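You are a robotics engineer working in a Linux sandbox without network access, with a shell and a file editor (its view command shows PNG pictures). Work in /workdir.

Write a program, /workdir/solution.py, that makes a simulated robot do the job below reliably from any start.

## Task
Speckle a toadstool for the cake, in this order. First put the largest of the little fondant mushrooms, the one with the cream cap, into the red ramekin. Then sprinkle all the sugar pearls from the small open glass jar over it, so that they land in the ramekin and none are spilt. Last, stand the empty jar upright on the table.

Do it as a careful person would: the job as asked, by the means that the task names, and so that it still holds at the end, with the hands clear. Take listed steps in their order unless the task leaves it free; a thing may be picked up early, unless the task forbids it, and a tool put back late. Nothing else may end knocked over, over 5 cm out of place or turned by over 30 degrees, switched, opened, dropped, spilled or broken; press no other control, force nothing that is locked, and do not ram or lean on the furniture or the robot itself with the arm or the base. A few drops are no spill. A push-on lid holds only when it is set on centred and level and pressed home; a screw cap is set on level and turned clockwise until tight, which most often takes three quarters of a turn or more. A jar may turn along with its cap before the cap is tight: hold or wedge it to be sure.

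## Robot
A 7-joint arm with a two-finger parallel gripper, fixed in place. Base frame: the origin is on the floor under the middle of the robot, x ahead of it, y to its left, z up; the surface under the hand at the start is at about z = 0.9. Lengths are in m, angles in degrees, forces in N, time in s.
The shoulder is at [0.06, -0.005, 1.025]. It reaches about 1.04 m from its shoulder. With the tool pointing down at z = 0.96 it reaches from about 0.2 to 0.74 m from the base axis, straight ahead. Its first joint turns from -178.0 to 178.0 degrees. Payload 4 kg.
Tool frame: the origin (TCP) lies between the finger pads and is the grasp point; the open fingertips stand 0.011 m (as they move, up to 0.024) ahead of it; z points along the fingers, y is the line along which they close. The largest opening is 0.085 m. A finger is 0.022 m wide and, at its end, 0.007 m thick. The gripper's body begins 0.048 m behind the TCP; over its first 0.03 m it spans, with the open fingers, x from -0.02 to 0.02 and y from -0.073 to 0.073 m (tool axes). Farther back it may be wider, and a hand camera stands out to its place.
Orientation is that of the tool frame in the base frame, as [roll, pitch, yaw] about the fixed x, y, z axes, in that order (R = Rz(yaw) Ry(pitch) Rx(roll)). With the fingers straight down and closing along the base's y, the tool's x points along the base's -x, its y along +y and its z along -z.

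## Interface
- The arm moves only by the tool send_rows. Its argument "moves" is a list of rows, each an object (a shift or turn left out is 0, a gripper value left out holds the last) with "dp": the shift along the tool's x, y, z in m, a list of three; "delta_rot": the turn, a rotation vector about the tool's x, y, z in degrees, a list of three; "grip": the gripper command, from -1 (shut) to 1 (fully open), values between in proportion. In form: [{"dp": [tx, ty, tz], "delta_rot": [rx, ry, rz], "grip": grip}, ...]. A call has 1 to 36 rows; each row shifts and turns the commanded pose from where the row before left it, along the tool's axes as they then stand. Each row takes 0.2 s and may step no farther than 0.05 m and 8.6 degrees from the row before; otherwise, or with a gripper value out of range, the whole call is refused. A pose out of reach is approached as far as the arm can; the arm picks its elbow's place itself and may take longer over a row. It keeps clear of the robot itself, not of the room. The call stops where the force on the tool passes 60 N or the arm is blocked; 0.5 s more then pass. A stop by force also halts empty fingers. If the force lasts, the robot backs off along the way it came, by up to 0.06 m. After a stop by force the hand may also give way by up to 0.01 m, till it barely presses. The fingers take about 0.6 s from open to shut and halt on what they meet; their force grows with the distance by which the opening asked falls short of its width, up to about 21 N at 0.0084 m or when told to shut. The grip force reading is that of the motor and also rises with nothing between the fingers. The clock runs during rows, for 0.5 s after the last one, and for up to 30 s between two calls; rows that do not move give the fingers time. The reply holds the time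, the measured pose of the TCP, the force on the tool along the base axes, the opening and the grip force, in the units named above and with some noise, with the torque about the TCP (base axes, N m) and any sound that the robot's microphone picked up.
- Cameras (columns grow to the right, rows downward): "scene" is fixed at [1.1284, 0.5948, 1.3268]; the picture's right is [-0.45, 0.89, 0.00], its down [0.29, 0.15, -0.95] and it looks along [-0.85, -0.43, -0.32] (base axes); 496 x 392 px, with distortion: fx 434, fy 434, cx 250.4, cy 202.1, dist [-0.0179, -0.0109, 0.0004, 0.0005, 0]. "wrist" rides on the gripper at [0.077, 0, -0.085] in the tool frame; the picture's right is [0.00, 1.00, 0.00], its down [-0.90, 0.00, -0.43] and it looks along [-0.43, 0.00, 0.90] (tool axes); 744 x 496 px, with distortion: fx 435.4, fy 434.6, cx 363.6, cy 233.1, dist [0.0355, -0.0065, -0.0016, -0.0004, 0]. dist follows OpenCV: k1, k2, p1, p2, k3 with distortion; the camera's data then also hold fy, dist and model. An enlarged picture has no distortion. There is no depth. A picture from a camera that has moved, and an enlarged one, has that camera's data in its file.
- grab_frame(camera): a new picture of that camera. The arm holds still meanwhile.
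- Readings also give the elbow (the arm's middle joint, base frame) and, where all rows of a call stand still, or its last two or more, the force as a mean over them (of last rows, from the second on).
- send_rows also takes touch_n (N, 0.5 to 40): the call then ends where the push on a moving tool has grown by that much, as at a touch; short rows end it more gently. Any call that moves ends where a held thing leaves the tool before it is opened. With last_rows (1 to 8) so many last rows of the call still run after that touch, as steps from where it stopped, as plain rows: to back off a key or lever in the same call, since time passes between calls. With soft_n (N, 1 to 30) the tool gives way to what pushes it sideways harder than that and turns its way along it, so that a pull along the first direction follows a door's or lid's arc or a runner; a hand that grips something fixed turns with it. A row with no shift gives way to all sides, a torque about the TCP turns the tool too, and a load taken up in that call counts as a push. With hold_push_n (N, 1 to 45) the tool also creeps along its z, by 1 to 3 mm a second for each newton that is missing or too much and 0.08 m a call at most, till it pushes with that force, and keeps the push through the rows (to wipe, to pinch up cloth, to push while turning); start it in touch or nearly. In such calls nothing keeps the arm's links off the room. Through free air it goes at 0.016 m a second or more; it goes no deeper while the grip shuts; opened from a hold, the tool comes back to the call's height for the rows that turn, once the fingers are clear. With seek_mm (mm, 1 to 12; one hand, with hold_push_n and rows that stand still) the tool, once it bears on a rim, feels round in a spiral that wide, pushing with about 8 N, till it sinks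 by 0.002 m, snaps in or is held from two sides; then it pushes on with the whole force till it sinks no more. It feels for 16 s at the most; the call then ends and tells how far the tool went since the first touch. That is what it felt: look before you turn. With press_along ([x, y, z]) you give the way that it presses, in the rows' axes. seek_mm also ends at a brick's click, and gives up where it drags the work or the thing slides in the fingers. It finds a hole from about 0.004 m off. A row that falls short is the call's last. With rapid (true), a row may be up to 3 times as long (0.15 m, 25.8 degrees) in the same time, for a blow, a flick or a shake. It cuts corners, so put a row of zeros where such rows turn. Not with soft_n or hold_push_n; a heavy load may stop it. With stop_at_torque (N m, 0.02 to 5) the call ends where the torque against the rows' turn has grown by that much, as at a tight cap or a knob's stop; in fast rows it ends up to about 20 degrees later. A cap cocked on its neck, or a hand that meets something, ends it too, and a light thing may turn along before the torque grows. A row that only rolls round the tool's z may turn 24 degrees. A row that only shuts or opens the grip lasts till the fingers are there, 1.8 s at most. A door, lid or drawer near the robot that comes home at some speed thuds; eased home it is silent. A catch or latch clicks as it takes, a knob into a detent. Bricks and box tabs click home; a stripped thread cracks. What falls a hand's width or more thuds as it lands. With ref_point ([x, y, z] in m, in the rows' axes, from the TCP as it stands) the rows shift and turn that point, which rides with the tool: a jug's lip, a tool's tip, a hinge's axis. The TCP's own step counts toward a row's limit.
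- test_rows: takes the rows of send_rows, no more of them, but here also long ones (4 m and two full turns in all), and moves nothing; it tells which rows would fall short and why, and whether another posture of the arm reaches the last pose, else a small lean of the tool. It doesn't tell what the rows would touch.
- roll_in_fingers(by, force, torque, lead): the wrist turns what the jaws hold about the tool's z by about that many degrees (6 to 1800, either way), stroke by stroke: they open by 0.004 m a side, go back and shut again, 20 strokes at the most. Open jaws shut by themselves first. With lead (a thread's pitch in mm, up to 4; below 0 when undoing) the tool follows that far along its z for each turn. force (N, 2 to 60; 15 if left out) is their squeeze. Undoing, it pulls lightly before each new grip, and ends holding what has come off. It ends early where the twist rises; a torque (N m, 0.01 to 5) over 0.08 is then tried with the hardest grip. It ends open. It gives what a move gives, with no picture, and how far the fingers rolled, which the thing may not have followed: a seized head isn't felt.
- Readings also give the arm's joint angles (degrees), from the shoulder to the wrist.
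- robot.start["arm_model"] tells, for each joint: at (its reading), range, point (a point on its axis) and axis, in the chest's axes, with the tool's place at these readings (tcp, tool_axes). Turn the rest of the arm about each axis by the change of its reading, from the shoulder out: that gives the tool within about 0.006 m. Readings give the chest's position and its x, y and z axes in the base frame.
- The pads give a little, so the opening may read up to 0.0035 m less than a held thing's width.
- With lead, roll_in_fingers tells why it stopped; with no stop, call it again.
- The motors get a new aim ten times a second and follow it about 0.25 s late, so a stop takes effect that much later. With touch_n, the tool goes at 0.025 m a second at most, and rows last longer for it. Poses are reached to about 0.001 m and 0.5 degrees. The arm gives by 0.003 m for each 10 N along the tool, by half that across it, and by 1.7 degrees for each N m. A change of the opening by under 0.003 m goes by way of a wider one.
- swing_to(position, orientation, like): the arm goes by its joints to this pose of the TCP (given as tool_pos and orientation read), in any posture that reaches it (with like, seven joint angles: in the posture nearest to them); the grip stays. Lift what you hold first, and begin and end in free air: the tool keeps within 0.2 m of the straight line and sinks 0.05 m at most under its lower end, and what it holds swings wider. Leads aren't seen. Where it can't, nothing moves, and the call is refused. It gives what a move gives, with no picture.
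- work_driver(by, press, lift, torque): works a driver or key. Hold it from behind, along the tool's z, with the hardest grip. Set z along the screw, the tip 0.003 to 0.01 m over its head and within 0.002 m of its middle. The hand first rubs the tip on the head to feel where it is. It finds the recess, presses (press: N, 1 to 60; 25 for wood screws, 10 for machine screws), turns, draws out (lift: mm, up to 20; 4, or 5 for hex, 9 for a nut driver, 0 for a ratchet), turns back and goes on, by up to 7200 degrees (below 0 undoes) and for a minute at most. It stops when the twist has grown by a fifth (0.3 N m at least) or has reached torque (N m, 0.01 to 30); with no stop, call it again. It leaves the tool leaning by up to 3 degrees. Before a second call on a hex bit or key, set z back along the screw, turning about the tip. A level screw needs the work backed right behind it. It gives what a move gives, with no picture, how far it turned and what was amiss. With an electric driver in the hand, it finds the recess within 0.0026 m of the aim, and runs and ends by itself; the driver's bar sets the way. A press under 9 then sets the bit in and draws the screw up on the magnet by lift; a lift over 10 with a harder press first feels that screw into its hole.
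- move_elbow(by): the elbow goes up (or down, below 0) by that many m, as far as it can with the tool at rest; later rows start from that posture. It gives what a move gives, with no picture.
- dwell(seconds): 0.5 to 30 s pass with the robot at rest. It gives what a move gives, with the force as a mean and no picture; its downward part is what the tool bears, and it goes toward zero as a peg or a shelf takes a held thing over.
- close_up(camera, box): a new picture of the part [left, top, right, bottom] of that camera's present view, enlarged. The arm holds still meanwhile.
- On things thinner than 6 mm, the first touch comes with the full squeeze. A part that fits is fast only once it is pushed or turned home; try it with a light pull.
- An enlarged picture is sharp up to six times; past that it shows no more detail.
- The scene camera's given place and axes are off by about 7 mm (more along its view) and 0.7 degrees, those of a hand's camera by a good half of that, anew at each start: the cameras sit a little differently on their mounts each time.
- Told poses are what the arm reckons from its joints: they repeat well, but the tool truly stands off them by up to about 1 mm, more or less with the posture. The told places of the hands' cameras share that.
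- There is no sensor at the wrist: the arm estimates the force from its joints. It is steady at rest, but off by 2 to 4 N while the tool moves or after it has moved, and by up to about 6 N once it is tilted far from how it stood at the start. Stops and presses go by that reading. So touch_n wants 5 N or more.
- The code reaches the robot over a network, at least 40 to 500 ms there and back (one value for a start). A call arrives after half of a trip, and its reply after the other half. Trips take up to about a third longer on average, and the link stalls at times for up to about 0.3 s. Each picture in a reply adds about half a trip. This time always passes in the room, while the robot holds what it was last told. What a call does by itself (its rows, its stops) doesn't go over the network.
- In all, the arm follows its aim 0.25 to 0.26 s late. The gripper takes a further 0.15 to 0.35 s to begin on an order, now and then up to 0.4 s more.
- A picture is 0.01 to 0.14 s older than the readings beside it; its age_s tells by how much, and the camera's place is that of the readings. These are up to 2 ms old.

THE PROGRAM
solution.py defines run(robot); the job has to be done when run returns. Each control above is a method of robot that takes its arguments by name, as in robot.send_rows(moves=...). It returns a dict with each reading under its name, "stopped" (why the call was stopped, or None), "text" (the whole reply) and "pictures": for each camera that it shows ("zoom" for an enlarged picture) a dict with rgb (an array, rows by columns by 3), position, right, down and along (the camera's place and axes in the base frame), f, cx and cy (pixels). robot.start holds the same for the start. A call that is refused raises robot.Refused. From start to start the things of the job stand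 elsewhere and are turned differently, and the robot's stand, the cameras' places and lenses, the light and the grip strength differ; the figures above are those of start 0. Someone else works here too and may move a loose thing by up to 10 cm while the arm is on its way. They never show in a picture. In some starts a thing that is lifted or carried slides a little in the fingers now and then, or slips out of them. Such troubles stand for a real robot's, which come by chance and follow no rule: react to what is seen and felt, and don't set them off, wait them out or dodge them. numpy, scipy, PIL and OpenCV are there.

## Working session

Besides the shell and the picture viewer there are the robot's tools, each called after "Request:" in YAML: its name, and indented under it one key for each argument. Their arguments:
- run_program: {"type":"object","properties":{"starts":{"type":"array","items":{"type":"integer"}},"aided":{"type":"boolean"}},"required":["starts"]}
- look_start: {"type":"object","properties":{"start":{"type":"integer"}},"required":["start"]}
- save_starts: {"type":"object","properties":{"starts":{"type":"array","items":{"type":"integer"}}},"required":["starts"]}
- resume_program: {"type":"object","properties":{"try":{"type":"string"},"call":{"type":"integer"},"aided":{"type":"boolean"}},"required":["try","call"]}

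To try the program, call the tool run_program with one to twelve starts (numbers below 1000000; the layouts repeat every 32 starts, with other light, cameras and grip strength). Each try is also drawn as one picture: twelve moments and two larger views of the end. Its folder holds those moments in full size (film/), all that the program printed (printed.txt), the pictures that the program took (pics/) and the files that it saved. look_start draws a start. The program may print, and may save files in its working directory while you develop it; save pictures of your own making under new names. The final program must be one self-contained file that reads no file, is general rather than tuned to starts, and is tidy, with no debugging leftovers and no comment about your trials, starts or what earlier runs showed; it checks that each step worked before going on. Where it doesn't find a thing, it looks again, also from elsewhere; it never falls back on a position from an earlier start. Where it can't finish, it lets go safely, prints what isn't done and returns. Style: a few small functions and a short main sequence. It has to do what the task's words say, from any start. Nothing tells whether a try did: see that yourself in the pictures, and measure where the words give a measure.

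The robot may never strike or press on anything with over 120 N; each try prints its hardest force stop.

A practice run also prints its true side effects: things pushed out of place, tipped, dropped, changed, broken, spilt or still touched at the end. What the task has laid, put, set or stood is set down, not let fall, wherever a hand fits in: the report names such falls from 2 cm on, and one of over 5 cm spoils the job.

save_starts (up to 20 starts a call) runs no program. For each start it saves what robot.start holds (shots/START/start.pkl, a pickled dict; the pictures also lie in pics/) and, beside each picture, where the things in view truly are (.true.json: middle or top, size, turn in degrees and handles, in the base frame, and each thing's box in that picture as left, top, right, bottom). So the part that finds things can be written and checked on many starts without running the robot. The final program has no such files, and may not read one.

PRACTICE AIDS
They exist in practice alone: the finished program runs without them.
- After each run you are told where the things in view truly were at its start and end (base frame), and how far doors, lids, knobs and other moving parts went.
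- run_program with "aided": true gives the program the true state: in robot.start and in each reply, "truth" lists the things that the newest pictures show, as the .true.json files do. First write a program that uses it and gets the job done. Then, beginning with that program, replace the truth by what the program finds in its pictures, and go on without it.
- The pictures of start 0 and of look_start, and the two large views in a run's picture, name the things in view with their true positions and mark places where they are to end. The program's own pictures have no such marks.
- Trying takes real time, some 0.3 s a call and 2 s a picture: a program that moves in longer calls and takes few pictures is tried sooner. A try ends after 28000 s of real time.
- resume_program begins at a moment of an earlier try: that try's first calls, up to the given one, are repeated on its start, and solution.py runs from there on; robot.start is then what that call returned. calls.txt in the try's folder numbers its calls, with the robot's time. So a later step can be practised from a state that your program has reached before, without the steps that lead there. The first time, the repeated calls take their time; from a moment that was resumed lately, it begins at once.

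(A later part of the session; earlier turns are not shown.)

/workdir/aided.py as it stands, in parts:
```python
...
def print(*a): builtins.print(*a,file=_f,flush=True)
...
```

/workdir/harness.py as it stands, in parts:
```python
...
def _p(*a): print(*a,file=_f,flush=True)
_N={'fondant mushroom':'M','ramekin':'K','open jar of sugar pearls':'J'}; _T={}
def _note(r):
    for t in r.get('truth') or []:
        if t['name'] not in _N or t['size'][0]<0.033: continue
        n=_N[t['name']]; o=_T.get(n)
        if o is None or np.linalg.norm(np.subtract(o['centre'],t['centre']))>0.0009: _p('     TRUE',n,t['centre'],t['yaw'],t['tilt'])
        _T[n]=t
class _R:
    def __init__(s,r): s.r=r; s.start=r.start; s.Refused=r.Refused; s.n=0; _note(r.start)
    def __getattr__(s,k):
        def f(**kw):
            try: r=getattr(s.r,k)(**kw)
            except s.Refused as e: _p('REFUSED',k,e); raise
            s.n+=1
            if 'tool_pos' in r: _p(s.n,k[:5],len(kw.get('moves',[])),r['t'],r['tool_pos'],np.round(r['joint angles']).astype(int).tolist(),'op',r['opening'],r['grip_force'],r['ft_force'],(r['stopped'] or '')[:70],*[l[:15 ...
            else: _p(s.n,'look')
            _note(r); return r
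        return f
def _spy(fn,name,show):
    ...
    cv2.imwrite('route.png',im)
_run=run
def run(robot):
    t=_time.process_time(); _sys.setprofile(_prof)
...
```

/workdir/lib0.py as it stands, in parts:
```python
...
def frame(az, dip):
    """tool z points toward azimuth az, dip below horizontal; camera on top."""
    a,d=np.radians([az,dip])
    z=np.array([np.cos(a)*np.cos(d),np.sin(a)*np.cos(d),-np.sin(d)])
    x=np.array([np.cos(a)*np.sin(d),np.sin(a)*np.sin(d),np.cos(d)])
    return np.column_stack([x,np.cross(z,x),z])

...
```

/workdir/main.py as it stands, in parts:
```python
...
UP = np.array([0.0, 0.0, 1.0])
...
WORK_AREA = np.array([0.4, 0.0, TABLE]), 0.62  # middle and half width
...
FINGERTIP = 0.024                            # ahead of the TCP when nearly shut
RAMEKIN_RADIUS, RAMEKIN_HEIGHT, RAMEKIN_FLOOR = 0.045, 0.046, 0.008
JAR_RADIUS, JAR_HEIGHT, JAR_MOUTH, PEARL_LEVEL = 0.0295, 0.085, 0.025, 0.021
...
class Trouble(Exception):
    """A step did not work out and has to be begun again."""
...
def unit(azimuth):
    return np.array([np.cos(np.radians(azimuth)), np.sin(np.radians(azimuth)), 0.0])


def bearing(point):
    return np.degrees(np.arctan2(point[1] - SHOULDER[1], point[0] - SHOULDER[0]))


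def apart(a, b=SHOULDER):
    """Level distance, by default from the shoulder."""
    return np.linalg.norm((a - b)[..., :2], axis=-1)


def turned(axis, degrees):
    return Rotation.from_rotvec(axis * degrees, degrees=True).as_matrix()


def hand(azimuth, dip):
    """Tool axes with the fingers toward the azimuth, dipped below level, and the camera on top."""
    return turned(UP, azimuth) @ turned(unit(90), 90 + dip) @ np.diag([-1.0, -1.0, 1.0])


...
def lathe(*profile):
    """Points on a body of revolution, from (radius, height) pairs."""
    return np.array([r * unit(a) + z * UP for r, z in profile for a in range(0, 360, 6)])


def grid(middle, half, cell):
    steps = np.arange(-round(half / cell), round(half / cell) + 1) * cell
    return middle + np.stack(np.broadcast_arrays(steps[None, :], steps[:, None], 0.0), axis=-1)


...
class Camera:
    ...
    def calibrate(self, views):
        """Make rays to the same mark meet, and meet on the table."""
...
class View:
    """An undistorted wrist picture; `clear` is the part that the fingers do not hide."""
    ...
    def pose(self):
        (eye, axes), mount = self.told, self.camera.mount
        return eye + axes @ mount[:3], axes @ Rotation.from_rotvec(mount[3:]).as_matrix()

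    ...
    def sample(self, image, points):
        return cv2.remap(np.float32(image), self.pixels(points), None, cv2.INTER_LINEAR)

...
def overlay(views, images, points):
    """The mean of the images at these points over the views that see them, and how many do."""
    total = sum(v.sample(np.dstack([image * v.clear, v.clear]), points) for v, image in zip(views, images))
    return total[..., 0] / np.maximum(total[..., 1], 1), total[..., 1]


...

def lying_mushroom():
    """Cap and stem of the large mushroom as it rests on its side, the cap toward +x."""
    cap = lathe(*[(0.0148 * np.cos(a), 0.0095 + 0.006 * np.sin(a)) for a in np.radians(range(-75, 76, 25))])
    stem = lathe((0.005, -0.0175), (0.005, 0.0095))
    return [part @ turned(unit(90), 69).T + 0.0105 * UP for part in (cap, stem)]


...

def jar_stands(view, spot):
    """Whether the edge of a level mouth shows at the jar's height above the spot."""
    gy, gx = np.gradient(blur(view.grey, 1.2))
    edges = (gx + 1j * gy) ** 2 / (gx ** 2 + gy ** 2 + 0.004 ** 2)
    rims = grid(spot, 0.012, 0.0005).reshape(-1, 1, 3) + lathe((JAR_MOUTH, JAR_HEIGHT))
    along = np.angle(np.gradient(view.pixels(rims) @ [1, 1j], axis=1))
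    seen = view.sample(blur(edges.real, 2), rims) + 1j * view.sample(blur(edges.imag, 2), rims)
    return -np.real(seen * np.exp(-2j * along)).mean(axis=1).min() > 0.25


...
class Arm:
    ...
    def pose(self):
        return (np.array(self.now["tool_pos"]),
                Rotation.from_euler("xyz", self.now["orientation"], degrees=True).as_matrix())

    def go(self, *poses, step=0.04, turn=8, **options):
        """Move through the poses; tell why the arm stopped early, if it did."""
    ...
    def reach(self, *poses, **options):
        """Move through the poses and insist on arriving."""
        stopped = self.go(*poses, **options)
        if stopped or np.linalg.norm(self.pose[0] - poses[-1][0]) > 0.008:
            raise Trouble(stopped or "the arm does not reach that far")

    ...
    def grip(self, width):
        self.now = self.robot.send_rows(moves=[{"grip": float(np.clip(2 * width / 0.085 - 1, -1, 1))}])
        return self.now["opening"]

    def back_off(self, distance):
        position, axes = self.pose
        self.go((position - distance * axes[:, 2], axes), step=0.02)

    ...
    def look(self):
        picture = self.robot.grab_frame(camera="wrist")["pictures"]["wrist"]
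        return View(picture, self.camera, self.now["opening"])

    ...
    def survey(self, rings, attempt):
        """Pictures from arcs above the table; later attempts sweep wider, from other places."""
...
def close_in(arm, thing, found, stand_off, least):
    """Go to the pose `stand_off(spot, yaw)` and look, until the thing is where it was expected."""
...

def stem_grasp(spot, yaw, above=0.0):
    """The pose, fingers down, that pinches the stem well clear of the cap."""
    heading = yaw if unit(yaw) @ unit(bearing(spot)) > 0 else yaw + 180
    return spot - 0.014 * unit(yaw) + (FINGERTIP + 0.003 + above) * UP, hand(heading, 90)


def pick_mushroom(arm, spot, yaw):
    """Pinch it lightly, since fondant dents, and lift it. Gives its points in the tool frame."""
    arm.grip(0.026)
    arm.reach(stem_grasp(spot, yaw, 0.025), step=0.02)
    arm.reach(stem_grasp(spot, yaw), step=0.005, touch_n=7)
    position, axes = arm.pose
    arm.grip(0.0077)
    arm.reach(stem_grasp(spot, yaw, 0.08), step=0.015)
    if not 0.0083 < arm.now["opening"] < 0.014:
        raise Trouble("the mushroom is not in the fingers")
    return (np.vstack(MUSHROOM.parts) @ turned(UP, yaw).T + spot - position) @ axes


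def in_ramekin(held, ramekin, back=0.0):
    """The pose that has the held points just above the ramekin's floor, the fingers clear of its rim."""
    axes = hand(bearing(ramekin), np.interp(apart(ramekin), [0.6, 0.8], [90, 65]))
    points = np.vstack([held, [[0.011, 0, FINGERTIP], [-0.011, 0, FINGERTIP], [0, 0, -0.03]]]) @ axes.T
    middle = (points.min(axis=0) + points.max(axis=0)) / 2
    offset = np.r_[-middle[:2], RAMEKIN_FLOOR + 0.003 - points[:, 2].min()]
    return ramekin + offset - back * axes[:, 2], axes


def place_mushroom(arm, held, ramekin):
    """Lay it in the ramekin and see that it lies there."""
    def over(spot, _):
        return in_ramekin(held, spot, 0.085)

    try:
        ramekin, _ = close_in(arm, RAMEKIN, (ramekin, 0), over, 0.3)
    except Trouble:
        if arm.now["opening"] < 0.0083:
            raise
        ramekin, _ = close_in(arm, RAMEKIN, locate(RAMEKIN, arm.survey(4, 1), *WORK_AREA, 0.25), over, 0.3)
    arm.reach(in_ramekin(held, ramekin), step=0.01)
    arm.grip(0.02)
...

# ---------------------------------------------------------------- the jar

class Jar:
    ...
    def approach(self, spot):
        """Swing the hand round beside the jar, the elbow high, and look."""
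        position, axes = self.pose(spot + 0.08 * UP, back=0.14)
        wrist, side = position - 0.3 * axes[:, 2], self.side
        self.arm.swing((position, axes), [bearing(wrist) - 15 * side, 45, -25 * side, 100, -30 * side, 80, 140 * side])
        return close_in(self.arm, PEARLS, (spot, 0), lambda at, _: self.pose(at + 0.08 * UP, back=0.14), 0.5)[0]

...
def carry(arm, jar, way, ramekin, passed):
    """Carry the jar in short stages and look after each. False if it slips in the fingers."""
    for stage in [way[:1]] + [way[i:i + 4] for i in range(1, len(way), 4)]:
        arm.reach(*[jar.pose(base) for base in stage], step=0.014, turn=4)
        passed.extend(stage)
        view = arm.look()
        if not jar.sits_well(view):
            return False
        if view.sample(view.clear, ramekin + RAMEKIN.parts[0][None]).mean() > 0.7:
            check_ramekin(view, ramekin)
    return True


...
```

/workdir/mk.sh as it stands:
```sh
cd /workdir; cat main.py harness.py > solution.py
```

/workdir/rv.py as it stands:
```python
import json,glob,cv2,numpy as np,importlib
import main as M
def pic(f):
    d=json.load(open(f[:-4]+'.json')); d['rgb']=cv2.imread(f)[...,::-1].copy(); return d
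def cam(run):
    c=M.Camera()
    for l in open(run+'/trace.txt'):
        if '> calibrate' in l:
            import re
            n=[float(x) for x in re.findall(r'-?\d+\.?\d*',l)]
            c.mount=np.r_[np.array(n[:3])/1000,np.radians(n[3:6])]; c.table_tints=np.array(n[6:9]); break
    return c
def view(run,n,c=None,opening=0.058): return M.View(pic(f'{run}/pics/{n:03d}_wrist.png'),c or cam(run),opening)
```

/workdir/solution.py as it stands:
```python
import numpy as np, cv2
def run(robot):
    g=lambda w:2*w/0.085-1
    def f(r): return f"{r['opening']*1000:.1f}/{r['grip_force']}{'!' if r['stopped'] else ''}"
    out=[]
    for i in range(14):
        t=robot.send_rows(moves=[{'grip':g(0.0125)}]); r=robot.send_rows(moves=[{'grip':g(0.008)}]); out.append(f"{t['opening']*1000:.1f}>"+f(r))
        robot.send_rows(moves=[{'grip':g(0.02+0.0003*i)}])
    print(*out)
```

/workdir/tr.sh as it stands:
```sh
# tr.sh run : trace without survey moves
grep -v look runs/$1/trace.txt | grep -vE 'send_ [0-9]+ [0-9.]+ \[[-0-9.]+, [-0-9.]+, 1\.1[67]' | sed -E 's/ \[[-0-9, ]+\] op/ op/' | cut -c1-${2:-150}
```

```bash
cd /workdir; python - <<'E'
s=open('main.py').read()
a=s.index('def lying_mushroom'); b=s.index('def jar_stands')
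s=s[:a]+'''def mushroom_shape(yaw):
    """Cap and stem of the large mushroom: on its side with the cap toward the yaw, else cap down."""
    cap = lathe(*[(0.0148 * np.cos(a), 0.0095 + 0.006 * np.sin(a)) for a in np.radians(range(-75, 76, 25))])
    stem = lathe((0.005, -0.0175), (0.005, 0.0095))
    if yaw is None:
        return [0.0155 * UP - part for part in (cap, stem)]
    return [0.0105 * UP + part @ (turned(UP, yaw) @ turned(unit(90), 69)).T for part in (cap, stem)]


# A thing shows as its feature inside its outline (to the depth `inner`) but not around it (`outer`).
# A yaw of None stands for a posture that is round when seen from above.
Thing = namedtuple("Thing", "name feature shape height inner outer yaws")
MUSHROOM = Thing("the mushroom", cream, mushroom_shape, 0.012, 1, 0.004, [None, *range(0, 360, 15)])
RAMEKIN = Thing("the ramekin", not_red, lambda _: [lathe((0.0422, 0.045))], 0.045, 0.004, 0.003, [None])
PEARLS = Thing("the jar of pearls", speckle, lambda _: [lathe((0.025, 0.005), (0.025, 0.022))],
               0.016, 1, 0.012, [None])


def template(thing, yaw, sight, cell):
    """The thing's outline as seen along `sight`, as a filter for a level map at its height."""
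    parts = thing.shape(yaw)
    half = int((abs(np.vstack(parts)[:, :2]).max() + 0.022) / cell)
    inside = np.zeros((2 * half + 1, 2 * half + 1), np.uint8)
    for points in parts:
        flat = (points - (points[:, 2:] - thing.height) * sight / sight[2])[:, :2] / cell + half
        cv2.fillConvexPoly(inside, cv2.convexHull(np.int32(flat * 16)), 1, shift=4)
    plus = (inside == 1) & (ndimage.distance_transform_edt(inside) * cell <= thing.inner)
    minus = (inside == 0) & (ndimage.distance_transform_edt(1 - inside) * cell <= thing.outer)
    return np.float32(plus / plus.sum() - minus / minus.sum())


def locate(thing, views, spot, within, least, skip=()):
    """The thing's spot and yaw, searched coarsely and then finely; it must score at least `least`."""
    images, yaws = [thing.feature(v) for v in views], thing.yaws
    for half, cell in ((within, 0.0015), (0.004, 0.0005)):
        points = grid(spot + thing.height * UP, half + 0.06, cell)
        weights = [v.sample(v.clear, points[::20, ::20]).mean() + 1e-6 for v in views]
        sight = points.mean(axis=(0, 1)) - np.average([v.pose[0] for v in views], axis=0, weights=weights)
        shown = overlay(views, images, points)[0]
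        scores = np.array([cv2.filter2D(shown, -1, template(thing, yaw, sight, cell)) for yaw in yaws])
        scores *= np.all([apart(points, spot) <= half] + [apart(points, s) > 0.02 for s in skip], axis=0)
        best, row, column = np.unravel_index(scores.argmax(), scores.shape)
        spot, yaw = points[row, column] - thing.height * UP, yaws[best]
        yaws = [None] if yaw is None else yaw + np.arange(-12, 13, 3)
    if scores.max() < least:
        raise Trouble(f"{thing.name} is not to be seen")
    return spot, yaw


'''+s[b:]
a=s.index('def stem_grasp'); b=s.index('# ---------------------------------------------------------------- the jar')
s=s[:a]+'''def stem_grasp(spot, yaw, above=0.0):
    """The pose, fingers down, that pinches the stem well clear of the cap."""
    if yaw is None:
        return spot + (FINGERTIP + 0.017 + above) * UP, hand(bearing(spot), 90)
    heading = yaw if unit(yaw) @ unit(bearing(spot)) > 0 else yaw + 180
    return spot - 0.014 * unit(yaw) + (FINGERTIP + 0.003 + above) * UP, hand(heading, 90)


def pinching(arm):
    return arm.now["grip_force"] > 1 and 0.007 < arm.now["opening"] < 0.014


def pinch_mushroom(arm, spot, yaw):
    """Pinch it lightly, since fondant dents. Gives its points in the tool frame."""
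    arm.grip(0.026)
    arm.reach(stem_grasp(spot, yaw, 0.025), step=0.02)
    arm.reach(stem_grasp(spot, yaw), step=0.005, touch_n=7)
    for _ in range(3):
        arm.grip(0.0125)
        arm.grip(0.008)
        if pinching(arm) and arm.now["grip_force"] < 7:
            position, axes = arm.pose
            return (np.vstack(mushroom_shape(yaw)) + spot - position) @ axes
    raise Trouble("the mushroom is not in the fingers")


def carry_height(views, start, goal):
    """Low, unless the jar, which is taller than the other things, may be in the way."""
    try:
        jar, _ = locate(PEARLS, views, *WORK_AREA, 0.5)
        if apart(np.linspace(start, goal), jar).min() > 0.17:
            return RAMEKIN_HEIGHT + 0.012
    except Trouble:
        pass
    return JAR_HEIGHT + 0.025


def in_ramekin(held, ramekin, height=RAMEKIN_FLOOR + 0.003):
    """The pose that has the held points at this height in or over the ramekin, the fingers clear of its rim."""
    axes = hand(bearing(ramekin), np.interp(apart(ramekin), [0.6, 0.8], [90, 65]))
    points = np.vstack([held, [[0.011, 0, FINGERTIP], [-0.011, 0, FINGERTIP], [0, 0, -0.03]]]) @ axes.T
    middle = (points.min(axis=0) + points.max(axis=0)) / 2
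    floor = ramekin + np.r_[-middle[:2], RAMEKIN_FLOOR - points[:, 2].min()]
    return floor + (height - RAMEKIN_FLOOR) * axes[:, 2] / axes[2, 2], axes


def place_mushroom(arm, held, ramekin, height):
    """Lay it in the ramekin and see that it lies there."""
    try:
        ramekin, _ = close_in(arm, RAMEKIN, (ramekin, None), lambda at, _: in_ramekin(held, at, height), 0.25)
    except Trouble:
        if not pinching(arm):
            raise
        found = locate(RAMEKIN, arm.survey(4, 1), *WORK_AREA, 0.25)
        ramekin, _ = close_in(arm, RAMEKIN, found, lambda at, _: in_ramekin(held, at, 0.11), 0.25)
    arm.reach(in_ramekin(held, ramekin), step=0.01)
    arm.grip(0.02)
    arm.back_off(0.085)
    arm.grip(0.085)
    locate(MUSHROOM, [arm.look()], ramekin + RAMEKIN_FLOOR * UP, 0.03, 0.4)


def put_mushroom_in(arm, attempt, lookalikes):
    views = arm.survey(3 + min(attempt, 1), attempt)
    if attempt == 0:
        arm.camera.calibrate(views)
    ramekin, _ = locate(RAMEKIN, views, *WORK_AREA, 0.25)
    found = locate(MUSHROOM, views, *WORK_AREA, 0.4, lookalikes[-2:])
    if apart(found[0], ramekin) < 0.035:
        return
    lookalikes.append(found[0])
    spot, yaw = close_in(arm, MUSHROOM, found, lambda *at: stem_grasp(*at, 0.085), 0.7)
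    lookalikes.pop()
    height = carry_height(views, spot, ramekin)
    held = pinch_mushroom(arm, spot, yaw)
    try:
        arm.reach(stem_grasp(spot, yaw, height), step=0.015)
        if not pinching(arm):
            raise Trouble("the mushroom has slipped")
        place_mushroom(arm, held, ramekin, height)
    except Trouble:
        if pinching(arm):
            arm.back_off(0.1)
            arm.go(stem_grasp(spot, yaw, 0.11))
            arm.go(stem_grasp(spot, yaw), step=0.01, touch_n=7)
        raise


'''+s[b:]
s=s.replace("ramekin + RAMEKIN.parts[0][None]","ramekin + np.array(RAMEKIN.shape(None))")
s=s.replace("(spot, 0), lambda","(spot, None), lambda")
open('main.py','w').write(s)
E
cat >> rv.py <<'E'
def allviews(run,opening=0.085):
    c=cam(run); return [(int(f[-13:-10]),M.View(pic(f),c,opening)) for f in sorted(glob.glob(run+'/pics/*_wrist.png'))[1:]]
def surveys(run):
    gs=[[]]; other=[]
    for n,v in allviews(run):
        if abs(v.told[0][2]-1.28)<0.008:
            if gs[-1] and np.hypot(*(v.told[0][:2]-[0.06,0]))<np.hypot(*(gs[-1][-1].told[0][:2]-[0.06,0]))-0.1: gs.append([])
            gs[-1].append(v)
        else: other.append((n,v))
    return gs,other
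import sys
def score(thing,*a,**k):
    out={}
    def prof(fr,ev,arg):
        if ev=='return' and fr.f_code.co_name=='locate': out['s']=fr.f_locals['scores'].max()
    sys.setprofile(prof); r=M.locate(thing,*a,**k); sys.setprofile(None)
    return np.round(r[0][:2],3).tolist(),r[1] if r[1] is None else int(r[1]),round(float(out['s']),2)
E
python - <<'E'
from rv import *
U=M.MUSHROOM._replace(yaws=[None]); L=M.MUSHROOM._replace(yaws=list(range(0,360,15)))
gs,o=surveys('runs/013_start31')
for g in gs:
    u=score(U,g,*M.WORK_AREA,0); print(len(g),'L',score(L,g,*M.WORK_AREA,0),'U',u,score(U,g,*M.WORK_AREA,0,[np.r_[u[0],0.9]]))
for n,v in o: print(n,'L',score(L,[v],np.array([0.53,-0.01,0.9]),0.12,0),'U',score(U,[v],np.array([0.53,-0.01,0.9]),0.12,0))
for s in (0,14,5,10,22,28,25):
    g=surveys(f'runs/013_start{s}')[0][0]
    l=score(L,g,*M.WORK_AREA,0); print(s,len(g),'L',l,'U',score(U,g,*M.WORK_AREA,0),score(U,g,*M.WORK_AREA,0,[np.r_[l[0],0.9]]),'P',score(M.PEARLS,g,*M.WORK_AREA,0))
E
```

```text
12 L ([0.541, -0.008], 27, 0.73) U ([0.748, -0.157], None, 0.57) ([0.546, -0.005], None, 0.47)
17 L ([0.524, -0.013], 303, 0.48) U ([0.526, -0.015], None, 0.81) ([0.747, -0.158], None, 0.57)
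18 L ([0.742, -0.165], 72, 0.47) U ([0.526, -0.016], None, 0.76) ([0.746, -0.159], None, 0.61)
22 L ([0.523, -0.014], 306, 0.45) U ([0.526, -0.015], None, 0.7) ([0.748, -0.158], None, 0.57)
22 L ([0.523, -0.016], 318, 0.45) U ([0.526, -0.016], None, 0.71) ([0.748, -0.158], None, 0.57)
33 L ([0.54, -0.008], 27, 0.88) U ([0.544, -0.006], None, 0.68)
88 L ([0.523, -0.012], 312, 0.69) U ([0.525, -0.014], None, 0.82)
190 L ([0.286, -0.254], -12, 0.0) U ([0.286, -0.254], None, 0.0)
243 L ([0.522, -0.013], 327, 0.7) U ([0.525, -0.015], None, 0.81)
0 12 L ([0.508, 0.098], 27, 0.71) U ([0.714, -0.053], None, 0.62) ([0.714, -0.053], None, 0.62) P ([0.298, 0.067], None, 0.69)
14 12 L ([0.508, -0.046], 30, 0.72) U ([0.714, -0.197], None, 0.64) ([0.714, -0.197], None, 0.64) P ([0.404, -0.198], None, 0.77)
5 12 L ([0.507, -0.042], 30, 0.72) U ([0.714, -0.193], None, 0.6) ([0.714, -0.193], None, 0.6) P ([0.321, -0.067], None, 0.79)
10 12 L ([0.508, -0.04], 27, 0.68) U ([0.715, -0.194], None, 0.63) ([0.715, -0.194], None, 0.63) P ([0.516, 0.093], None, 0.74)
22 12 L ([0.508, 0.097], 30, 0.65) U ([0.715, -0.055], None, 0.59) ([0.715, -0.055], None, 0.59) P ([0.271, 0.089], None, 0.78)
28 12 L ([0.512, 0.273], 249, 0.69) U ([0.511, 0.268], None, 0.61) ([0.26, 0.231], None, 0.55) P ([0.704, 0.44], None, 0.81)
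25 12 L ([0.543, -0.008], 27, 0.7) U ([0.749, -0.158], None, 0.59) ([0.749, -0.158], None, 0.59) P ([0.562, 0.145], None, 0.79)
```

```bash
cd /workdir; python - <<'E'
s=open('harness.py').read()
s=s.replace("            _note(r); return r\n","""            _note(r)
            if 'drop' in TEST and k=='send_rows' and r['tool_pos'][2]>0.975 and r['opening']<0.012 and r['grip_force']>1:
                TEST.remove('drop'); _p('TEST drop')
                if 'high' in TEST: s.r.send_rows(moves=[{'dp':[0,0.01,-0.025]}]*2)
                s.r.send_rows(moves=[{'dp':[0,0.01,0],'grip':-0.5}]*3); r=s.r.send_rows(moves=[{'grip':-0.81}]); _note(r)
            return r
""")
s=s.replace("_run=run\n","""_pm=put_mushroom_in
def put_mushroom_in(arm,attempt,look):
    if 'fungus' in TEST and attempt==0: look+=[np.array(_T['M']['centre'])]
    if 'fungus' in TEST and attempt==1: look.clear()
    return _pm(arm,attempt,look)
_sp=sprinkle_pearls
def sprinkle_pearls(arm,attempt):
    if 'short' in TEST: raise Trouble('short')
    return _sp(arm,attempt)
_run=run
""")
open('harness.py','w').write(s)
open('mk.sh','w').write('''cd /workdir; (cat main.py; echo; echo "TEST='$*'.split()"; cat harness.py) > solution.py\n''')
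E
sh mk.sh fungus drop high short
```

```text
(no output)
```

Request:
run_program:
  starts: [14,10,7,9]
  aided: true

```text
start 14: the program ran to its end; ended at 193 s after 135 calls; force stops 0; side effects: fine brush was pushed out of place; picture: runs/022_start14/film.png
truly, at the start (base frame, m): fondant mushroom middle [0.506, -0.044, 0.913], turned -150.0 degrees; ramekin middle [0.614, 0.201, 0.923], turned -39.0 degrees; open jar of sugar pearls middle [0.403, -0.197, 0.942], turned 36.0 degrees; work table top [0.509, 0.325, 0.9], turned 135.0 degrees; chocolatey teaspoon middle [0.395, 0.044, 0.924], turned 119.0 degrees; paint plate middle [0.341, 0.124, 0.91], turned 135.0 degrees; ganache lump middle [0.347, 0.054, 0.921], turned -173.0 degrees; unpainted meringue drop middle [0.344, 0.328, 0.909], turned 144.0 degrees; unpainted meringue mushroom cap middle [0.297, 0.299, 0.91], turned 137.0 degrees; unpainted meringue drop middle [0.383, 0.362, 0.909], turned 144.0 degrees; unpainted meringue drop middle [0.241, 0.234, 0.909], turned 146.0 degrees; meringue stem middle [0.312, 0.346, 0.908], turned 137.0 degrees; wide paintbrush middle [0.214, 0.212, 0.909], turned 63.0 degrees; unpainted meringue mushroom cap middle [0.338, 0.379, 0.911], turned 139.0 degrees; white chocolate button middle [0.581, 0.026, 0.904], turned 135.0 degrees; unpainted meringue mushroom cap middle [0.38, 0.403, 0.91], turned 133.0 degrees
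truly, at the end (base frame, m): fondant mushroom middle [0.616, 0.197, 0.921], turned -138.0 degrees; ramekin middle [0.614, 0.201, 0.923], turned -39.0 degrees; open jar of sugar pearls middle [0.403, -0.197, 0.942], turned 36.0 degrees; work table top [0.509, 0.325, 0.9], turned 135.0 degrees; cling film scrap middle [0.638, 0.061, 0.903], its own corners [[0.681, 0.077, 0.905], [0.603, 0.09, 0.901], [0.598, 0.043, 0.907], [0.671, 0.03, 0.907]], 92% lying open; white chocolate button middle [0.581, 0.026, 0.904], turned 135.0 degrees; white chocolate button middle [0.588, -0.005, 0.904], turned 135.0 degrees; white chocolate button middle [0.571, -0.003, 0.904], turned 135.0 degrees; white chocolate button middle [0.556, 0.0, 0.904], turned 135.0 degrees; white chocolate button middle [0.602, -0.015, 0.904], turned 135.0 degrees; fondant mushroom middle [0.56, -0.024, 0.908], turned -39.0 degrees; white chocolate button middle [0.599, -0.036, 0.904], turned 135.0 degrees; blue plunger middle [0.607, -0.064, 0.931], slid to -0.0 (shut 0.0, open 0.005); chocolatey teaspoon middle [0.395, 0.044, 0.924], turned 119.0 degrees; baking paper sheet middle [0.706, -0.027, 0.9], its own corners [[0.955, -0.008, 0.9], [0.725, 0.222, 0.904], [0.456, -0.046, 0.9], [0.687, -0.276, 0.9]], 100% lying open; flower plunger mould middle [0.607, -0.064, 0.913], turned 135.0 degrees
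truly, parts that move: phone side button slides from 0 (shut) to 1 (open) mm: -0 at the start, -0 to -0 on the way, -0 at the end; blue plunger slides from 0 (shut) to 5 (open) mm: -0 at the start, -0 to -0 on the way, -0 at the end
Attempt 1: the mushroom is not to be seen
Attempt 2: the arm does not reach that far
Attempt 1: short
Attempt 2: short
Attempt 3: short
Attempt 4: short
Attempt 5: short
Not done: the pearls are not all poured.

start 10: the program ran to its end; ended at 190 s after 134 calls; force stops 0; side effects: none; picture: runs/022_start10/film.png
truly, at the start (base frame, m): fondant mushroom middle [0.506, -0.044, 0.913], turned -150.0 degrees; ramekin middle [0.521, 0.337, 0.923], turned -161.0 degrees; open jar of sugar pearls middle [0.514, 0.091, 0.942], turned 134.0 degrees; work table top [0.509, 0.325, 0.9], turned 135.0 degrees; paint plate middle [0.341, 0.124, 0.91], turned 135.0 degrees; chocolatey teaspoon middle [0.395, 0.044, 0.924], turned 119.0 degrees; unpainted meringue drop middle [0.344, 0.328, 0.909], turned 144.0 degrees; unpainted meringue mushroom cap middle [0.297, 0.299, 0.91], turned 137.0 degrees; ganache lump middle [0.347, 0.054, 0.921], turned -173.0 degrees; unpainted meringue drop middle [0.383, 0.362, 0.909], turned 144.0 degrees; meringue stem middle [0.312, 0.346, 0.908], turned 137.0 degrees; unpainted meringue drop middle [0.241, 0.234, 0.909], turned 146.0 degrees; unpainted meringue mushroom cap middle [0.338, 0.379, 0.911], turned 139.0 degrees; wide paintbrush middle [0.214, 0.212, 0.909], turned 63.0 degrees; unpainted meringue mushroom cap middle [0.38, 0.403, 0.91], turned 133.0 degrees; unpainted meringue mushroom cap middle [0.273, 0.372, 0.91], turned 125.0 degrees
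truly, at the end (base frame, m): fondant mushroom middle [0.52, 0.345, 0.917], turned 58.0 degrees; ramekin middle [0.521, 0.337, 0.923], turned -161.0 degrees; open jar of sugar pearls middle [0.514, 0.091, 0.942], turned 134.0 degrees; work table top [0.509, 0.325, 0.9], turned 135.0 degrees; unpainted meringue drop middle [0.383, 0.362, 0.909], turned 144.0 degrees; unpainted meringue mushroom cap middle [0.38, 0.403, 0.91], turned 133.0 degrees; unpainted meringue drop middle [0.344, 0.328, 0.909], turned 144.0 degrees; unpainted meringue mushroom cap middle [0.338, 0.379, 0.911], turned 139.0 degrees; unpainted meringue drop middle [0.331, 0.423, 0.91], turned 145.0 degrees; meringue stem middle [0.312, 0.346, 0.908], turned 137.0 degrees; unpainted meringue drop middle [0.308, 0.417, 0.91], turned 143.0 degrees; unpainted meringue mushroom cap middle [0.297, 0.299, 0.91], turned 137.0 degrees; unpainted meringue mushroom cap middle [0.273, 0.372, 0.91], turned 125.0 degrees; unpainted meringue mushroom cap middle [0.296, 0.48, 0.91], turned 141.0 degrees; unpainted meringue mushroom cap middle [0.262, 0.435, 0.911], turned 131.0 degrees; unpainted meringue drop middle [0.243, 0.323, 0.908], turned 129.0 degrees
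truly, parts that move: phone side button slides from 0 (shut) to 1 (open) mm: -0 at the start, -0 to -0 on the way, -0 at the end; blue plunger slides from 0 (shut) to 5 (open) mm: -0 at the start, -0 to -0 on the way, -0 at the end
Attempt 1: the arm does not reach that far
Attempt 2: the arm does not reach that far
Attempt 1: short
Attempt 2: short
Attempt 3: short
Attempt 4: short
Attempt 5: short
Not done: the pearls are not all poured.

start 7: the program ran to its end; ended at 272 s after 187 calls; force stops 0; side effects: fine brush was pushed out of place; picture: runs/022_start7/film.png
truly, at the start (base frame, m): fondant mushroom middle [0.506, 0.027, 0.913], turned -150.0 degrees; ramekin middle [0.52, 0.341, 0.923], turned -108.0 degrees; open jar of sugar pearls middle [0.288, 0.038, 0.942], turned 129.0 degrees; work table top [0.509, 0.396, 0.9], turned 135.0 degrees; phone side button middle [0.466, -0.138, 0.905], slid to -0.0 (shut 0.0, open 0.001); fine paintbrush middle [0.49, -0.022, 0.904], turned -170.0 degrees; phone middle [0.511, -0.154, 0.905], turned 128.0 degrees; ganache lump middle [0.347, 0.125, 0.921], turned -173.0 degrees; chocolatey teaspoon middle [0.395, 0.115, 0.924], turned 119.0 degrees; fondant mushroom middle [0.545, 0.014, 0.907], turned 155.0 degrees; fondant mushroom middle [0.592, -0.045, 0.91], turned -21.0 degrees; blue plunger middle [0.607, 0.007, 0.931], slid to -0.0 (shut 0.0, open 0.005); fondant mushroom middle [0.56, 0.047, 0.908], turned -39.0 degrees; icing lump middle [0.589, -0.17, 0.906], turned 74.0 degrees; white chocolate button middle [0.556, 0.071, 0.904], turned 135.0 degrees; flower plunger mould middle [0.607, 0.007, 0.913], turned 135.0 degrees
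truly, at the end (base frame, m): fondant mushroom middle [0.519, 0.34, 0.921], turned -140.0 degrees; ramekin middle [0.52, 0.341, 0.923], turned -108.0 degrees; open jar of sugar pearls middle [0.288, 0.038, 0.942], turned 129.0 degrees; work table top [0.509, 0.396, 0.9], turned 135.0 degrees; unpainted meringue drop middle [0.383, 0.433, 0.909], turned 144.0 degrees; unpainted meringue drop middle [0.344, 0.399, 0.909], turned 144.0 degrees; unpainted meringue mushroom cap middle [0.38, 0.473, 0.91], turned 133.0 degrees; unpainted meringue mushroom cap middle [0.338, 0.449, 0.911], turned 139.0 degrees; meringue stem middle [0.312, 0.417, 0.908], turned 137.0 degrees; unpainted meringue mushroom cap middle [0.297, 0.37, 0.91], turned 137.0 degrees; paint plate middle [0.341, 0.194, 0.91], turned 135.0 degrees; chocolatey teaspoon middle [0.395, 0.115, 0.924], turned 119.0 degrees; unpainted meringue drop middle [0.331, 0.493, 0.91], turned 145.0 degrees; cling film scrap middle [0.638, 0.132, 0.903], its own corners [[0.68, 0.147, 0.906], [0.603, 0.161, 0.901], [0.598, 0.114, 0.907], [0.671, 0.101, 0.907]], 92% lying open; white chocolate button middle [0.581, 0.096, 0.904], turned 135.0 degrees; ganache lump middle [0.347, 0.125, 0.921], turned -173.0 degrees
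truly, parts that move: phone side button slides from 0 (shut) to 1 (open) mm: -0 at the start, -0 to -0 on the way, -0 at the end; blue plunger slides from 0 (shut) to 5 (open) mm: -0 at the start, -0 to -0 on the way, -0 at the end
Attempt 1: the mushroom is not to be seen
Attempt 2: the arm does not reach that far
Attempt 3: stopped in row 6: the force on the tool changed by as much as was asked; the commanded pose now lies on the row's line, as far along as the tool got
Attempt 1: short
Attempt 2: short
Attempt 3: short
Attempt 4: short
Attempt 5: short
Not done: the pearls are not all poured.

start 9: the program ran to its end; ended at 217 s after 134 calls; force stops 0; side effects: fine brush was pushed out of place; picture: runs/022_start9/film.png
truly, at the start (base frame, m): fondant mushroom middle [0.542, 0.062, 0.913], turned -150.0 degrees; ramekin middle [0.544, 0.371, 0.923], turned 86.0 degrees; open jar of sugar pearls middle [0.322, 0.043, 0.942], turned 63.0 degrees; work table top [0.544, 0.431, 0.9], turned 135.0 degrees; yellow painted meringue drop middle [0.135, 0.341, 0.915], turned 138.0 degrees; meringue stem middle [0.125, 0.379, 0.909], turned 129.0 degrees; pink painted meringue drop middle [0.182, 0.339, 0.912], turned 131.0 degrees; unpainted meringue drop middle [0.189, 0.368, 0.91], turned 137.0 degrees; unpainted meringue drop middle [0.16, 0.416, 0.912], turned 128.0 degrees; yellow painted meringue mushroom cap middle [0.075, 0.413, 0.91], turned 135.0 degrees; meringue stem middle [0.173, 0.311, 0.909], turned 141.0 degrees; unpainted meringue drop middle [0.108, 0.433, 0.91], turned 144.0 degrees; unpainted meringue drop middle [0.185, 0.399, 0.908], turned 130.0 degrees; unpainted meringue drop middle [0.146, 0.448,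 0.914], turned 138.0 degrees; unpainted meringue drop middle [0.225, 0.339, 0.912], turned 143.0 degrees; unpainted meringue drop middle [0.188, 0.447, 0.911], turned 127.0 degrees
truly, at the end (base frame, m): fondant mushroom middle [0.543, 0.37, 0.921], turned -139.0 degrees; ramekin middle [0.544, 0.371, 0.923], turned 86.0 degrees; open jar of sugar pearls middle [0.322, 0.043, 0.942], turned 63.0 degrees; work table top [0.544, 0.431, 0.9], turned 135.0 degrees; unpainted meringue drop middle [0.418, 0.468, 0.909], turned 144.0 degrees; unpainted meringue drop middle [0.38, 0.434, 0.909], turned 144.0 degrees; unpainted meringue mushroom cap middle [0.415, 0.509, 0.91], turned 133.0 degrees; unpainted meringue mushroom cap middle [0.374, 0.485, 0.911], turned 139.0 degrees; paint plate middle [0.376, 0.23, 0.91], turned 135.0 degrees; unpainted meringue mushroom cap middle [0.333, 0.405, 0.91], turned 137.0 degrees; meringue stem middle [0.347, 0.452, 0.908], turned 137.0 degrees; chocolatey teaspoon middle [0.431, 0.15, 0.924], turned 119.0 degrees; ganache lump middle [0.382, 0.16, 0.921], turned -173.0 degrees; unpainted meringue drop middle [0.366, 0.529, 0.91], turned 145.0 degrees; cling film scrap middle [0.673, 0.167, 0.903], its own corners [[0.716, 0.183, 0.906], [0.639, 0.197, 0.901], [0.634, 0.149, 0.907], [0.707, 0.136, 0.907]], 92% lying open; white chocolate button middle [0.617, 0.132, 0.904], turned 135.0 degrees
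truly, parts that move: phone side button slides from 0 (shut) to 1 (open) mm: -0 at the start, -0 to -0 on the way, -0 at the end; blue plunger slides from 0 (shut) to 5 (open) mm: -0 at the start, -0 to -0 on the way, -0 at the end
Attempt 1: the arm does not reach that far
Attempt 2: the arm does not reach that far
Attempt 1: short
Attempt 2: short
Attempt 3: short
Attempt 4: short
Attempt 5: short
Not done: the pearls are not all poured.
```

```bash
cd /workdir; for s in 14 10 7 9; do echo == $s; sh tr.sh 022_start$s 140 | grep -vE 'ramekin n1[0-9]|TRUE [KJ]|swing|op 0.0(12|85|26|25)|pearls' | head -32; done
```

```text
== 14
     TRUE M [0.506, -0.044, 0.913] -150.0 8
  > calibrate [-0.2  2.1  7. ] [ 0.06  0.23 -0.14] tints [0.02 0.01 0.31]
  > locate the mushroom n12 score 0.49 [ 0.7085 -0.201   0.9   ] yaw 42 err [ 202.5 -157. ]
  > locate the mushroom n1 score 0.62 [ 0.7125 -0.201   0.9   ] yaw 54 err [ 206.5 -157. ]
  > locate the mushroom n17 score 0.74 [ 0.508  -0.0455  0.9   ] yaw 27 err [ 2.  -1.5]
  > locate the mushroom n1 score 0.88 [ 0.5075 -0.0455  0.9   ] yaw 27 err [ 1.5 -1.5]
70 send_ 1 101.2 [0.495, -0.0516, 0.9276] op 0.0092 3.5 [-1.6, 0.8, 0.3] 
     TRUE M [0.507, -0.045, 0.913] -151.0 9
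71 send_ 4 102.6 [0.4949, -0.0513, 0.9853] op 0.0092 3.6 [0.1, -1.4, 0.1] 
     TRUE M [0.507, -0.045, 0.971] -151.0 8
TEST drop
     TRUE M [0.518, -0.075, 0.913] -157.0 6
  > locate the mushroom n18 score 0.67 [ 0.52   -0.0765  0.9   ] yaw 24 err [ 2.  -1.5]
  > locate the mushroom n1 score 0.89 [ 0.519 -0.077  0.9  ] yaw 21 err [ 1. -2.]
     TRUE M [0.518, -0.074, 0.913] -155.0 8
116 send_ 1 170.9 [0.5064, -0.0822, 0.9294] op 0.0155 5.2 [0.4, -0.7, 4.5] 
     TRUE M [0.517, -0.077, 0.916] -147.0 40
117 send_ 1 172.6 [0.5063, -0.0811, 0.9315] op 0.0109 6.6 [-1.3, 0.4, 8.8] 
     TRUE M [0.518, -0.08, 0.916] -148.0 55
118 send_ 8 175.6 [0.506, -0.0842, 1.0316] op 0.0092 3.6 [-0.8, 0.4, -0.3] 
     TRUE M [0.518, -0.081, 1.017] -140.0 53
119 send_ 10 178.3 [0.6046, 0.1918, 1.0437] op 0.0092 3.9 [-0.6, -0.1, 0.0] 
     TRUE M [0.617, 0.195, 1.028] -141.0 55
     TRUE M [0.617, 0.195, 1.027] -141.0 55
  > locate the ramekin n1 score 0.66 [0.6145 0.1985 0.9   ] yaw None err [ 0.5 -2.5]
121 send_ 11 181.4 [0.6051, 0.1915, 0.9424] op 0.0092 3.9 [1.2, -0.2, 1.3] 
     TRUE M [0.618, 0.194, 0.926] -141.0 54
122 send_ 1 182.6 [0.6051, 0.1916, 0.9427] op 0.0201 0.0 [1.3, -0.5, 1.1] 
     TRUE M [0.616, 0.197, 0.921] -138.0 37
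123 send_ 5 184.2 [0.6045, 0.1918, 1.0277] op 0.0201 0.0 [-1.0, -0.1, -1.1] 
  > locate the mushroom n1 score 0.56 [0.615  0.1965 0.908 ] yaw 30 err [-1.  -0.5]
cpu 17.409142853000002
== 10
     TRUE M [0.506, -0.044, 0.913] -150.0 8
  > calibrate [ 0.3  4.7 -3.8] [-0.07  0.54  0.13] tints [ 0.05 -0.03  0.35]
  > locate the mushroom n12 score 0.65 [ 0.716  -0.1935  0.9   ] yaw None err [ 210.  -149.5]
  > locate the mushroom n17 score 0.71 [ 0.508  -0.0405  0.9   ] yaw 30 err [2.  3.5]
  > locate the mushroom n1 score 0.88 [ 0.508  -0.0405  0.9   ] yaw 27 err [2.  3.5]
69 send_ 1 98.0 [0.4956, -0.0472, 0.9269] op 0.0092 2.3 [-1.3, -0.1, -0.9] 
     TRUE M [0.505, -0.042, 0.913] -150.0 7
70 send_ 8 100.2 [0.4961, -0.0473, 1.0376] op 0.0092 2.9 [0.8, 0.1, -0.6] 
     TRUE M [0.506, -0.042, 1.023] -151.0 10
TEST drop
     TRUE M [0.483, -0.057, 0.909] -44.0 112
  > locate the mushroom n18 score 0.67 [ 0.4825 -0.0565  0.9   ] yaw 117 err [-0.5  0.5]
  > locate the mushroom n1 score 0.79 [ 0.483  -0.0555  0.9   ] yaw 114 err [0.  1.5]
116 send_ 1 167.9 [0.4882, -0.0683, 0.9278] op 0.0092 3.6 [0.1, -1.4, -1.4] 
     TRUE M [0.484, -0.056, 0.909] -45.0 112
117 send_ 8 170.8 [0.4884, -0.069, 1.0372] op 0.0092 3.6 [0.4, -0.3, -0.6] 
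     TRUE M [0.485, -0.057, 1.019] -45.0 112
118 send_ 15 174.4 [0.5342, 0.3495, 1.0374] op 0.0092 3.2 [0.9, -1.2, 0.2] 
     TRUE M [0.523, 0.344, 1.018] 57.0 113
     TRUE M [0.523, 0.344, 1.019] 57.0 113
  > locate the ramekin n1 score 0.54 [0.521  0.3405 0.9   ] yaw None err [0.  3.5]
120 send_ 10 177.1 [0.5311, 0.3505, 0.9395] op 0.0092 3.3 [-0.3, 0.2, -0.6] 
     TRUE M [0.52, 0.345, 0.92] 58.0 113
121 send_ 1 178.3 [0.5312, 0.3504, 0.9398] op 0.02 0.1 [0.0, 1.0, 0.8] 
     TRUE M [0.52, 0.345, 0.917] 58.0 112
122 send_ 5 179.9 [0.5312, 0.3497, 1.0252] op 0.02 0.0 [-0.3, 1.6, -1.2] 
123 send_ 1 181.4 [0.5312, 0.3498, 1.0248] op 0.0849 0.1 [0.0, 0.6, -0.2] 
  > locate the mushroom n1 score 0.50 [0.522 0.347 0.908] yaw 219 err [2. 2.]
125 send_ 1 182.6 [0.5312, 0.3498, 1.0249] op 0.0849 0.1 [0.6, 0.5, -0.6] 
126 send_ 5 185.3 [0.5303, 0.3499, 1.1491] op 0.0849 0.1 [0.1, 0.5, -0.4] 
127 send_ 1 186.8 [0.5301, 0.3497, 1.1504] op 0.0849 0.0 [0.0, 1.0, -0.2] 
128 send_ 1 187.6 [0.5304, 0.3499, 1.15] op 0.0849 0.0 [0.6, 0.7, -0.3] 
== 7
     TRUE M [0.506, 0.027, 0.913] -150.0 8
  > calibrate [ 3.5 -1.4 -2.7] [-0.15  0.08 -0.05] tints [ 0.04 -0.01  0.38]
  > locate the mushroom n12 score 0.54 [ 0.715 -0.112  0.9  ] yaw 198 err [ 209. -139.]
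  > locate the mushroom n1 score 0.55 [ 0.7125 -0.1245  0.9   ] yaw 45 err [ 206.5 -151.5]
  > locate the mushroom n17 score 0.74 [0.5065 0.0295 0.9   ] yaw 30 err [0.5 2.5]
  > locate the mushroom n1 score 0.87 [0.506 0.03  0.9  ] yaw 27 err [0. 3.]
     TRUE M [0.506, 0.028, 0.913] -154.0 8
70 send_ 1 107.8 [0.4935, 0.0241, 0.9274] op 0.0092 4.0 [0.8, 0.9, 0.4] 
     TRUE M [0.506, 0.029, 0.913] -151.0 7
71 send_ 4 109.3 [0.494, 0.0237, 0.9847] op 0.0092 3.9 [0.7, 0.3, -1.5] 
     TRUE M [0.506, 0.029, 0.971] -150.0 7
TEST drop
     TRUE M [0.514, -0.005, 0.913] -154.0 7
  > locate the mushroom n18 score 0.67 [ 0.5145 -0.002   0.9   ] yaw 24 err [0.5 3. ]
  > locate the mushroom n1 score 0.86 [ 0.513  -0.0025  0.9   ] yaw 24 err [-1.   2.5]
118 send_ 1 181.9 [0.501, -0.0078, 1.1501] op 0.0848 0.1 [1.5, 0.2, -0.2] 
  > locate the ramekin n22 score 0.78 [0.5195 0.343  0.9   ] yaw None err [-0.5  2. ]
  > locate the mushroom n22 score 0.60 [ 0.5145 -0.002   0.9   ] yaw 27 err [0.5 3. ]
163 send_ 23 241.6 [0.502, -0.0096, 1.013] op 0.0848 0.0 [1.6, 0.7, 0.4] 
  > locate the mushroom n1 score 0.87 [ 0.513  -0.0025  0.9   ] yaw 24 err [-1.   2.5]
     TRUE M [0.513, -0.003, 0.913] -154.0 11
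169 send_ 1 252.4 [0.5014, -0.0079, 0.9313] op 0.0092 3.5 [-0.3, 2.4, 8.5] 
     TRUE M [0.514, -0.004, 0.914] -153.0 15
170 send_ 4 253.9 [0.4995, -0.0086, 0.9823] op 0.0092 3.6 [1.3, 0.1, -0.9] 
     TRUE M [0.512, -0.005, 0.965] -153.0 15
171 send_ 12 257.1 [0.5091, 0.3337, 0.988] op 0.0092 3.3 [1.2, 0.1, -1.3] 
     TRUE M [0.52, 0.34, 0.971] -140.0 15
  > locate the ramekin n1 score 0.50 [0.5195 0.3425 0.9   ] yaw None err [-0.5  1.5]
173 send_ 5 259.5 [0.5099, 0.3322, 0.9423] op 0.0092 3.6 [0.8, 1.4, 0.1] 
     TRUE M [0.521, 0.339, 0.925] -140.0 15
174 send_ 1 261.2 [0.5101, 0.3324, 0.9436] op 0.02 0.0 [0.5, 1.4, -0.2] 
     TRUE M [0.519, 0.34, 0.921] -140.0 8
== 9
     TRUE M [0.542, 0.062, 0.913] -150.0 8
  > calibrate [-0.2  2.5 -1.2] [-0.42 -0.32  0.37] tints [ 0.04 -0.    0.37]
  > locate the mushroom n12 score 0.62 [ 0.748  -0.0895  0.9   ] yaw None err [ 206.  -151.5]
  > locate the mushroom n17 score 0.72 [0.542 0.061 0.9  ] yaw 30 err [ 0. -1.]
  > locate the mushroom n1 score 0.90 [0.5415 0.061  0.9   ] yaw 27 err [-0.5 -1. ]
69 send_ 1 115.1 [0.5293, 0.0539, 0.9267] op 0.0091 5.1 [1.0, -0.5, -0.7] 
     TRUE M [0.543, 0.061, 0.913] -150.0 9
70 send_ 4 117.4 [0.5298, 0.0555, 0.9847] op 0.0091 4.7 [0.7, -0.4, -1.3] 
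     TRUE M [0.543, 0.062, 0.971] -150.0 9
TEST drop
     TRUE M [0.55, 0.032, 0.913] -149.0 7
  > locate the mushroom n18 score 0.66 [0.551  0.0315 0.9   ] yaw 30 err [ 1.  -0.5]
  > locate the mushroom n1 score 0.89 [0.5505 0.031  0.9   ] yaw 27 err [ 0.5 -1. ]
     TRUE M [0.551, 0.033, 0.913] -153.0 12
116 send_ 1 194.6 [0.5385, 0.0258, 0.9316] op 0.0091 4.5 [1.0, 0.2, 7.6] 
     TRUE M [0.551, 0.031, 0.913] -150.0 22
117 send_ 4 196.1 [0.5372, 0.0244, 0.9806] op 0.0091 3.5 [0.5, -1.2, -2.4] 
     TRUE M [0.55, 0.03, 0.962] -149.0 23
118 send_ 12 199.3 [0.5349, 0.3588, 0.9893] op 0.0091 3.6 [-0.5, -0.9, -2.0] 
     TRUE M [0.546, 0.366, 0.971] -139.0 22
     TRUE M [0.546, 0.367, 0.971] -139.0 23
  > locate the ramekin n1 score 0.54 [0.5445 0.369  0.9   ] yaw None err [ 0.5 -2. ]
120 send_ 5 202.2 [0.534, 0.3595, 0.9438] op 0.0091 3.7 [-0.1, -0.8, -1.9] 
     TRUE M [0.546, 0.367, 0.926] -138.0 22
121 send_ 1 204.3 [0.5341, 0.3596, 0.9435] op 0.0199 0.0 [0.7, -0.9, -1.6] 
     TRUE M [0.543, 0.37, 0.921] -139.0 8
122 send_ 5 206.1 [0.5322, 0.3578, 1.0291] op 0.0199 0.2 [0.9, -0.7, -2.6] 
123 send_ 1 208.0 [0.5322, 0.3579, 1.0287] op 0.0847 0.1 [1.0, -0.7, -2.5] 
  > locate the mushroom n1 score 0.53 [0.5425 0.3685 0.908 ] yaw 36 err [-0.5 -1.5]
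125 send_ 1 209.6 [0.5322, 0.3579, 1.0287] op 0.0847 0.1 [0.8, -0.7, -2.8] 
126 send_ 5 211.6 [0.5326, 0.3578, 1.1499] op 0.0847 0.0 [0.3, -0.8, -2.0] 
127 send_ 1 212.6 [0.5325, 0.3581, 1.1498] op 0.0847 0.1 [0.6, -0.7, -2.2] 
```

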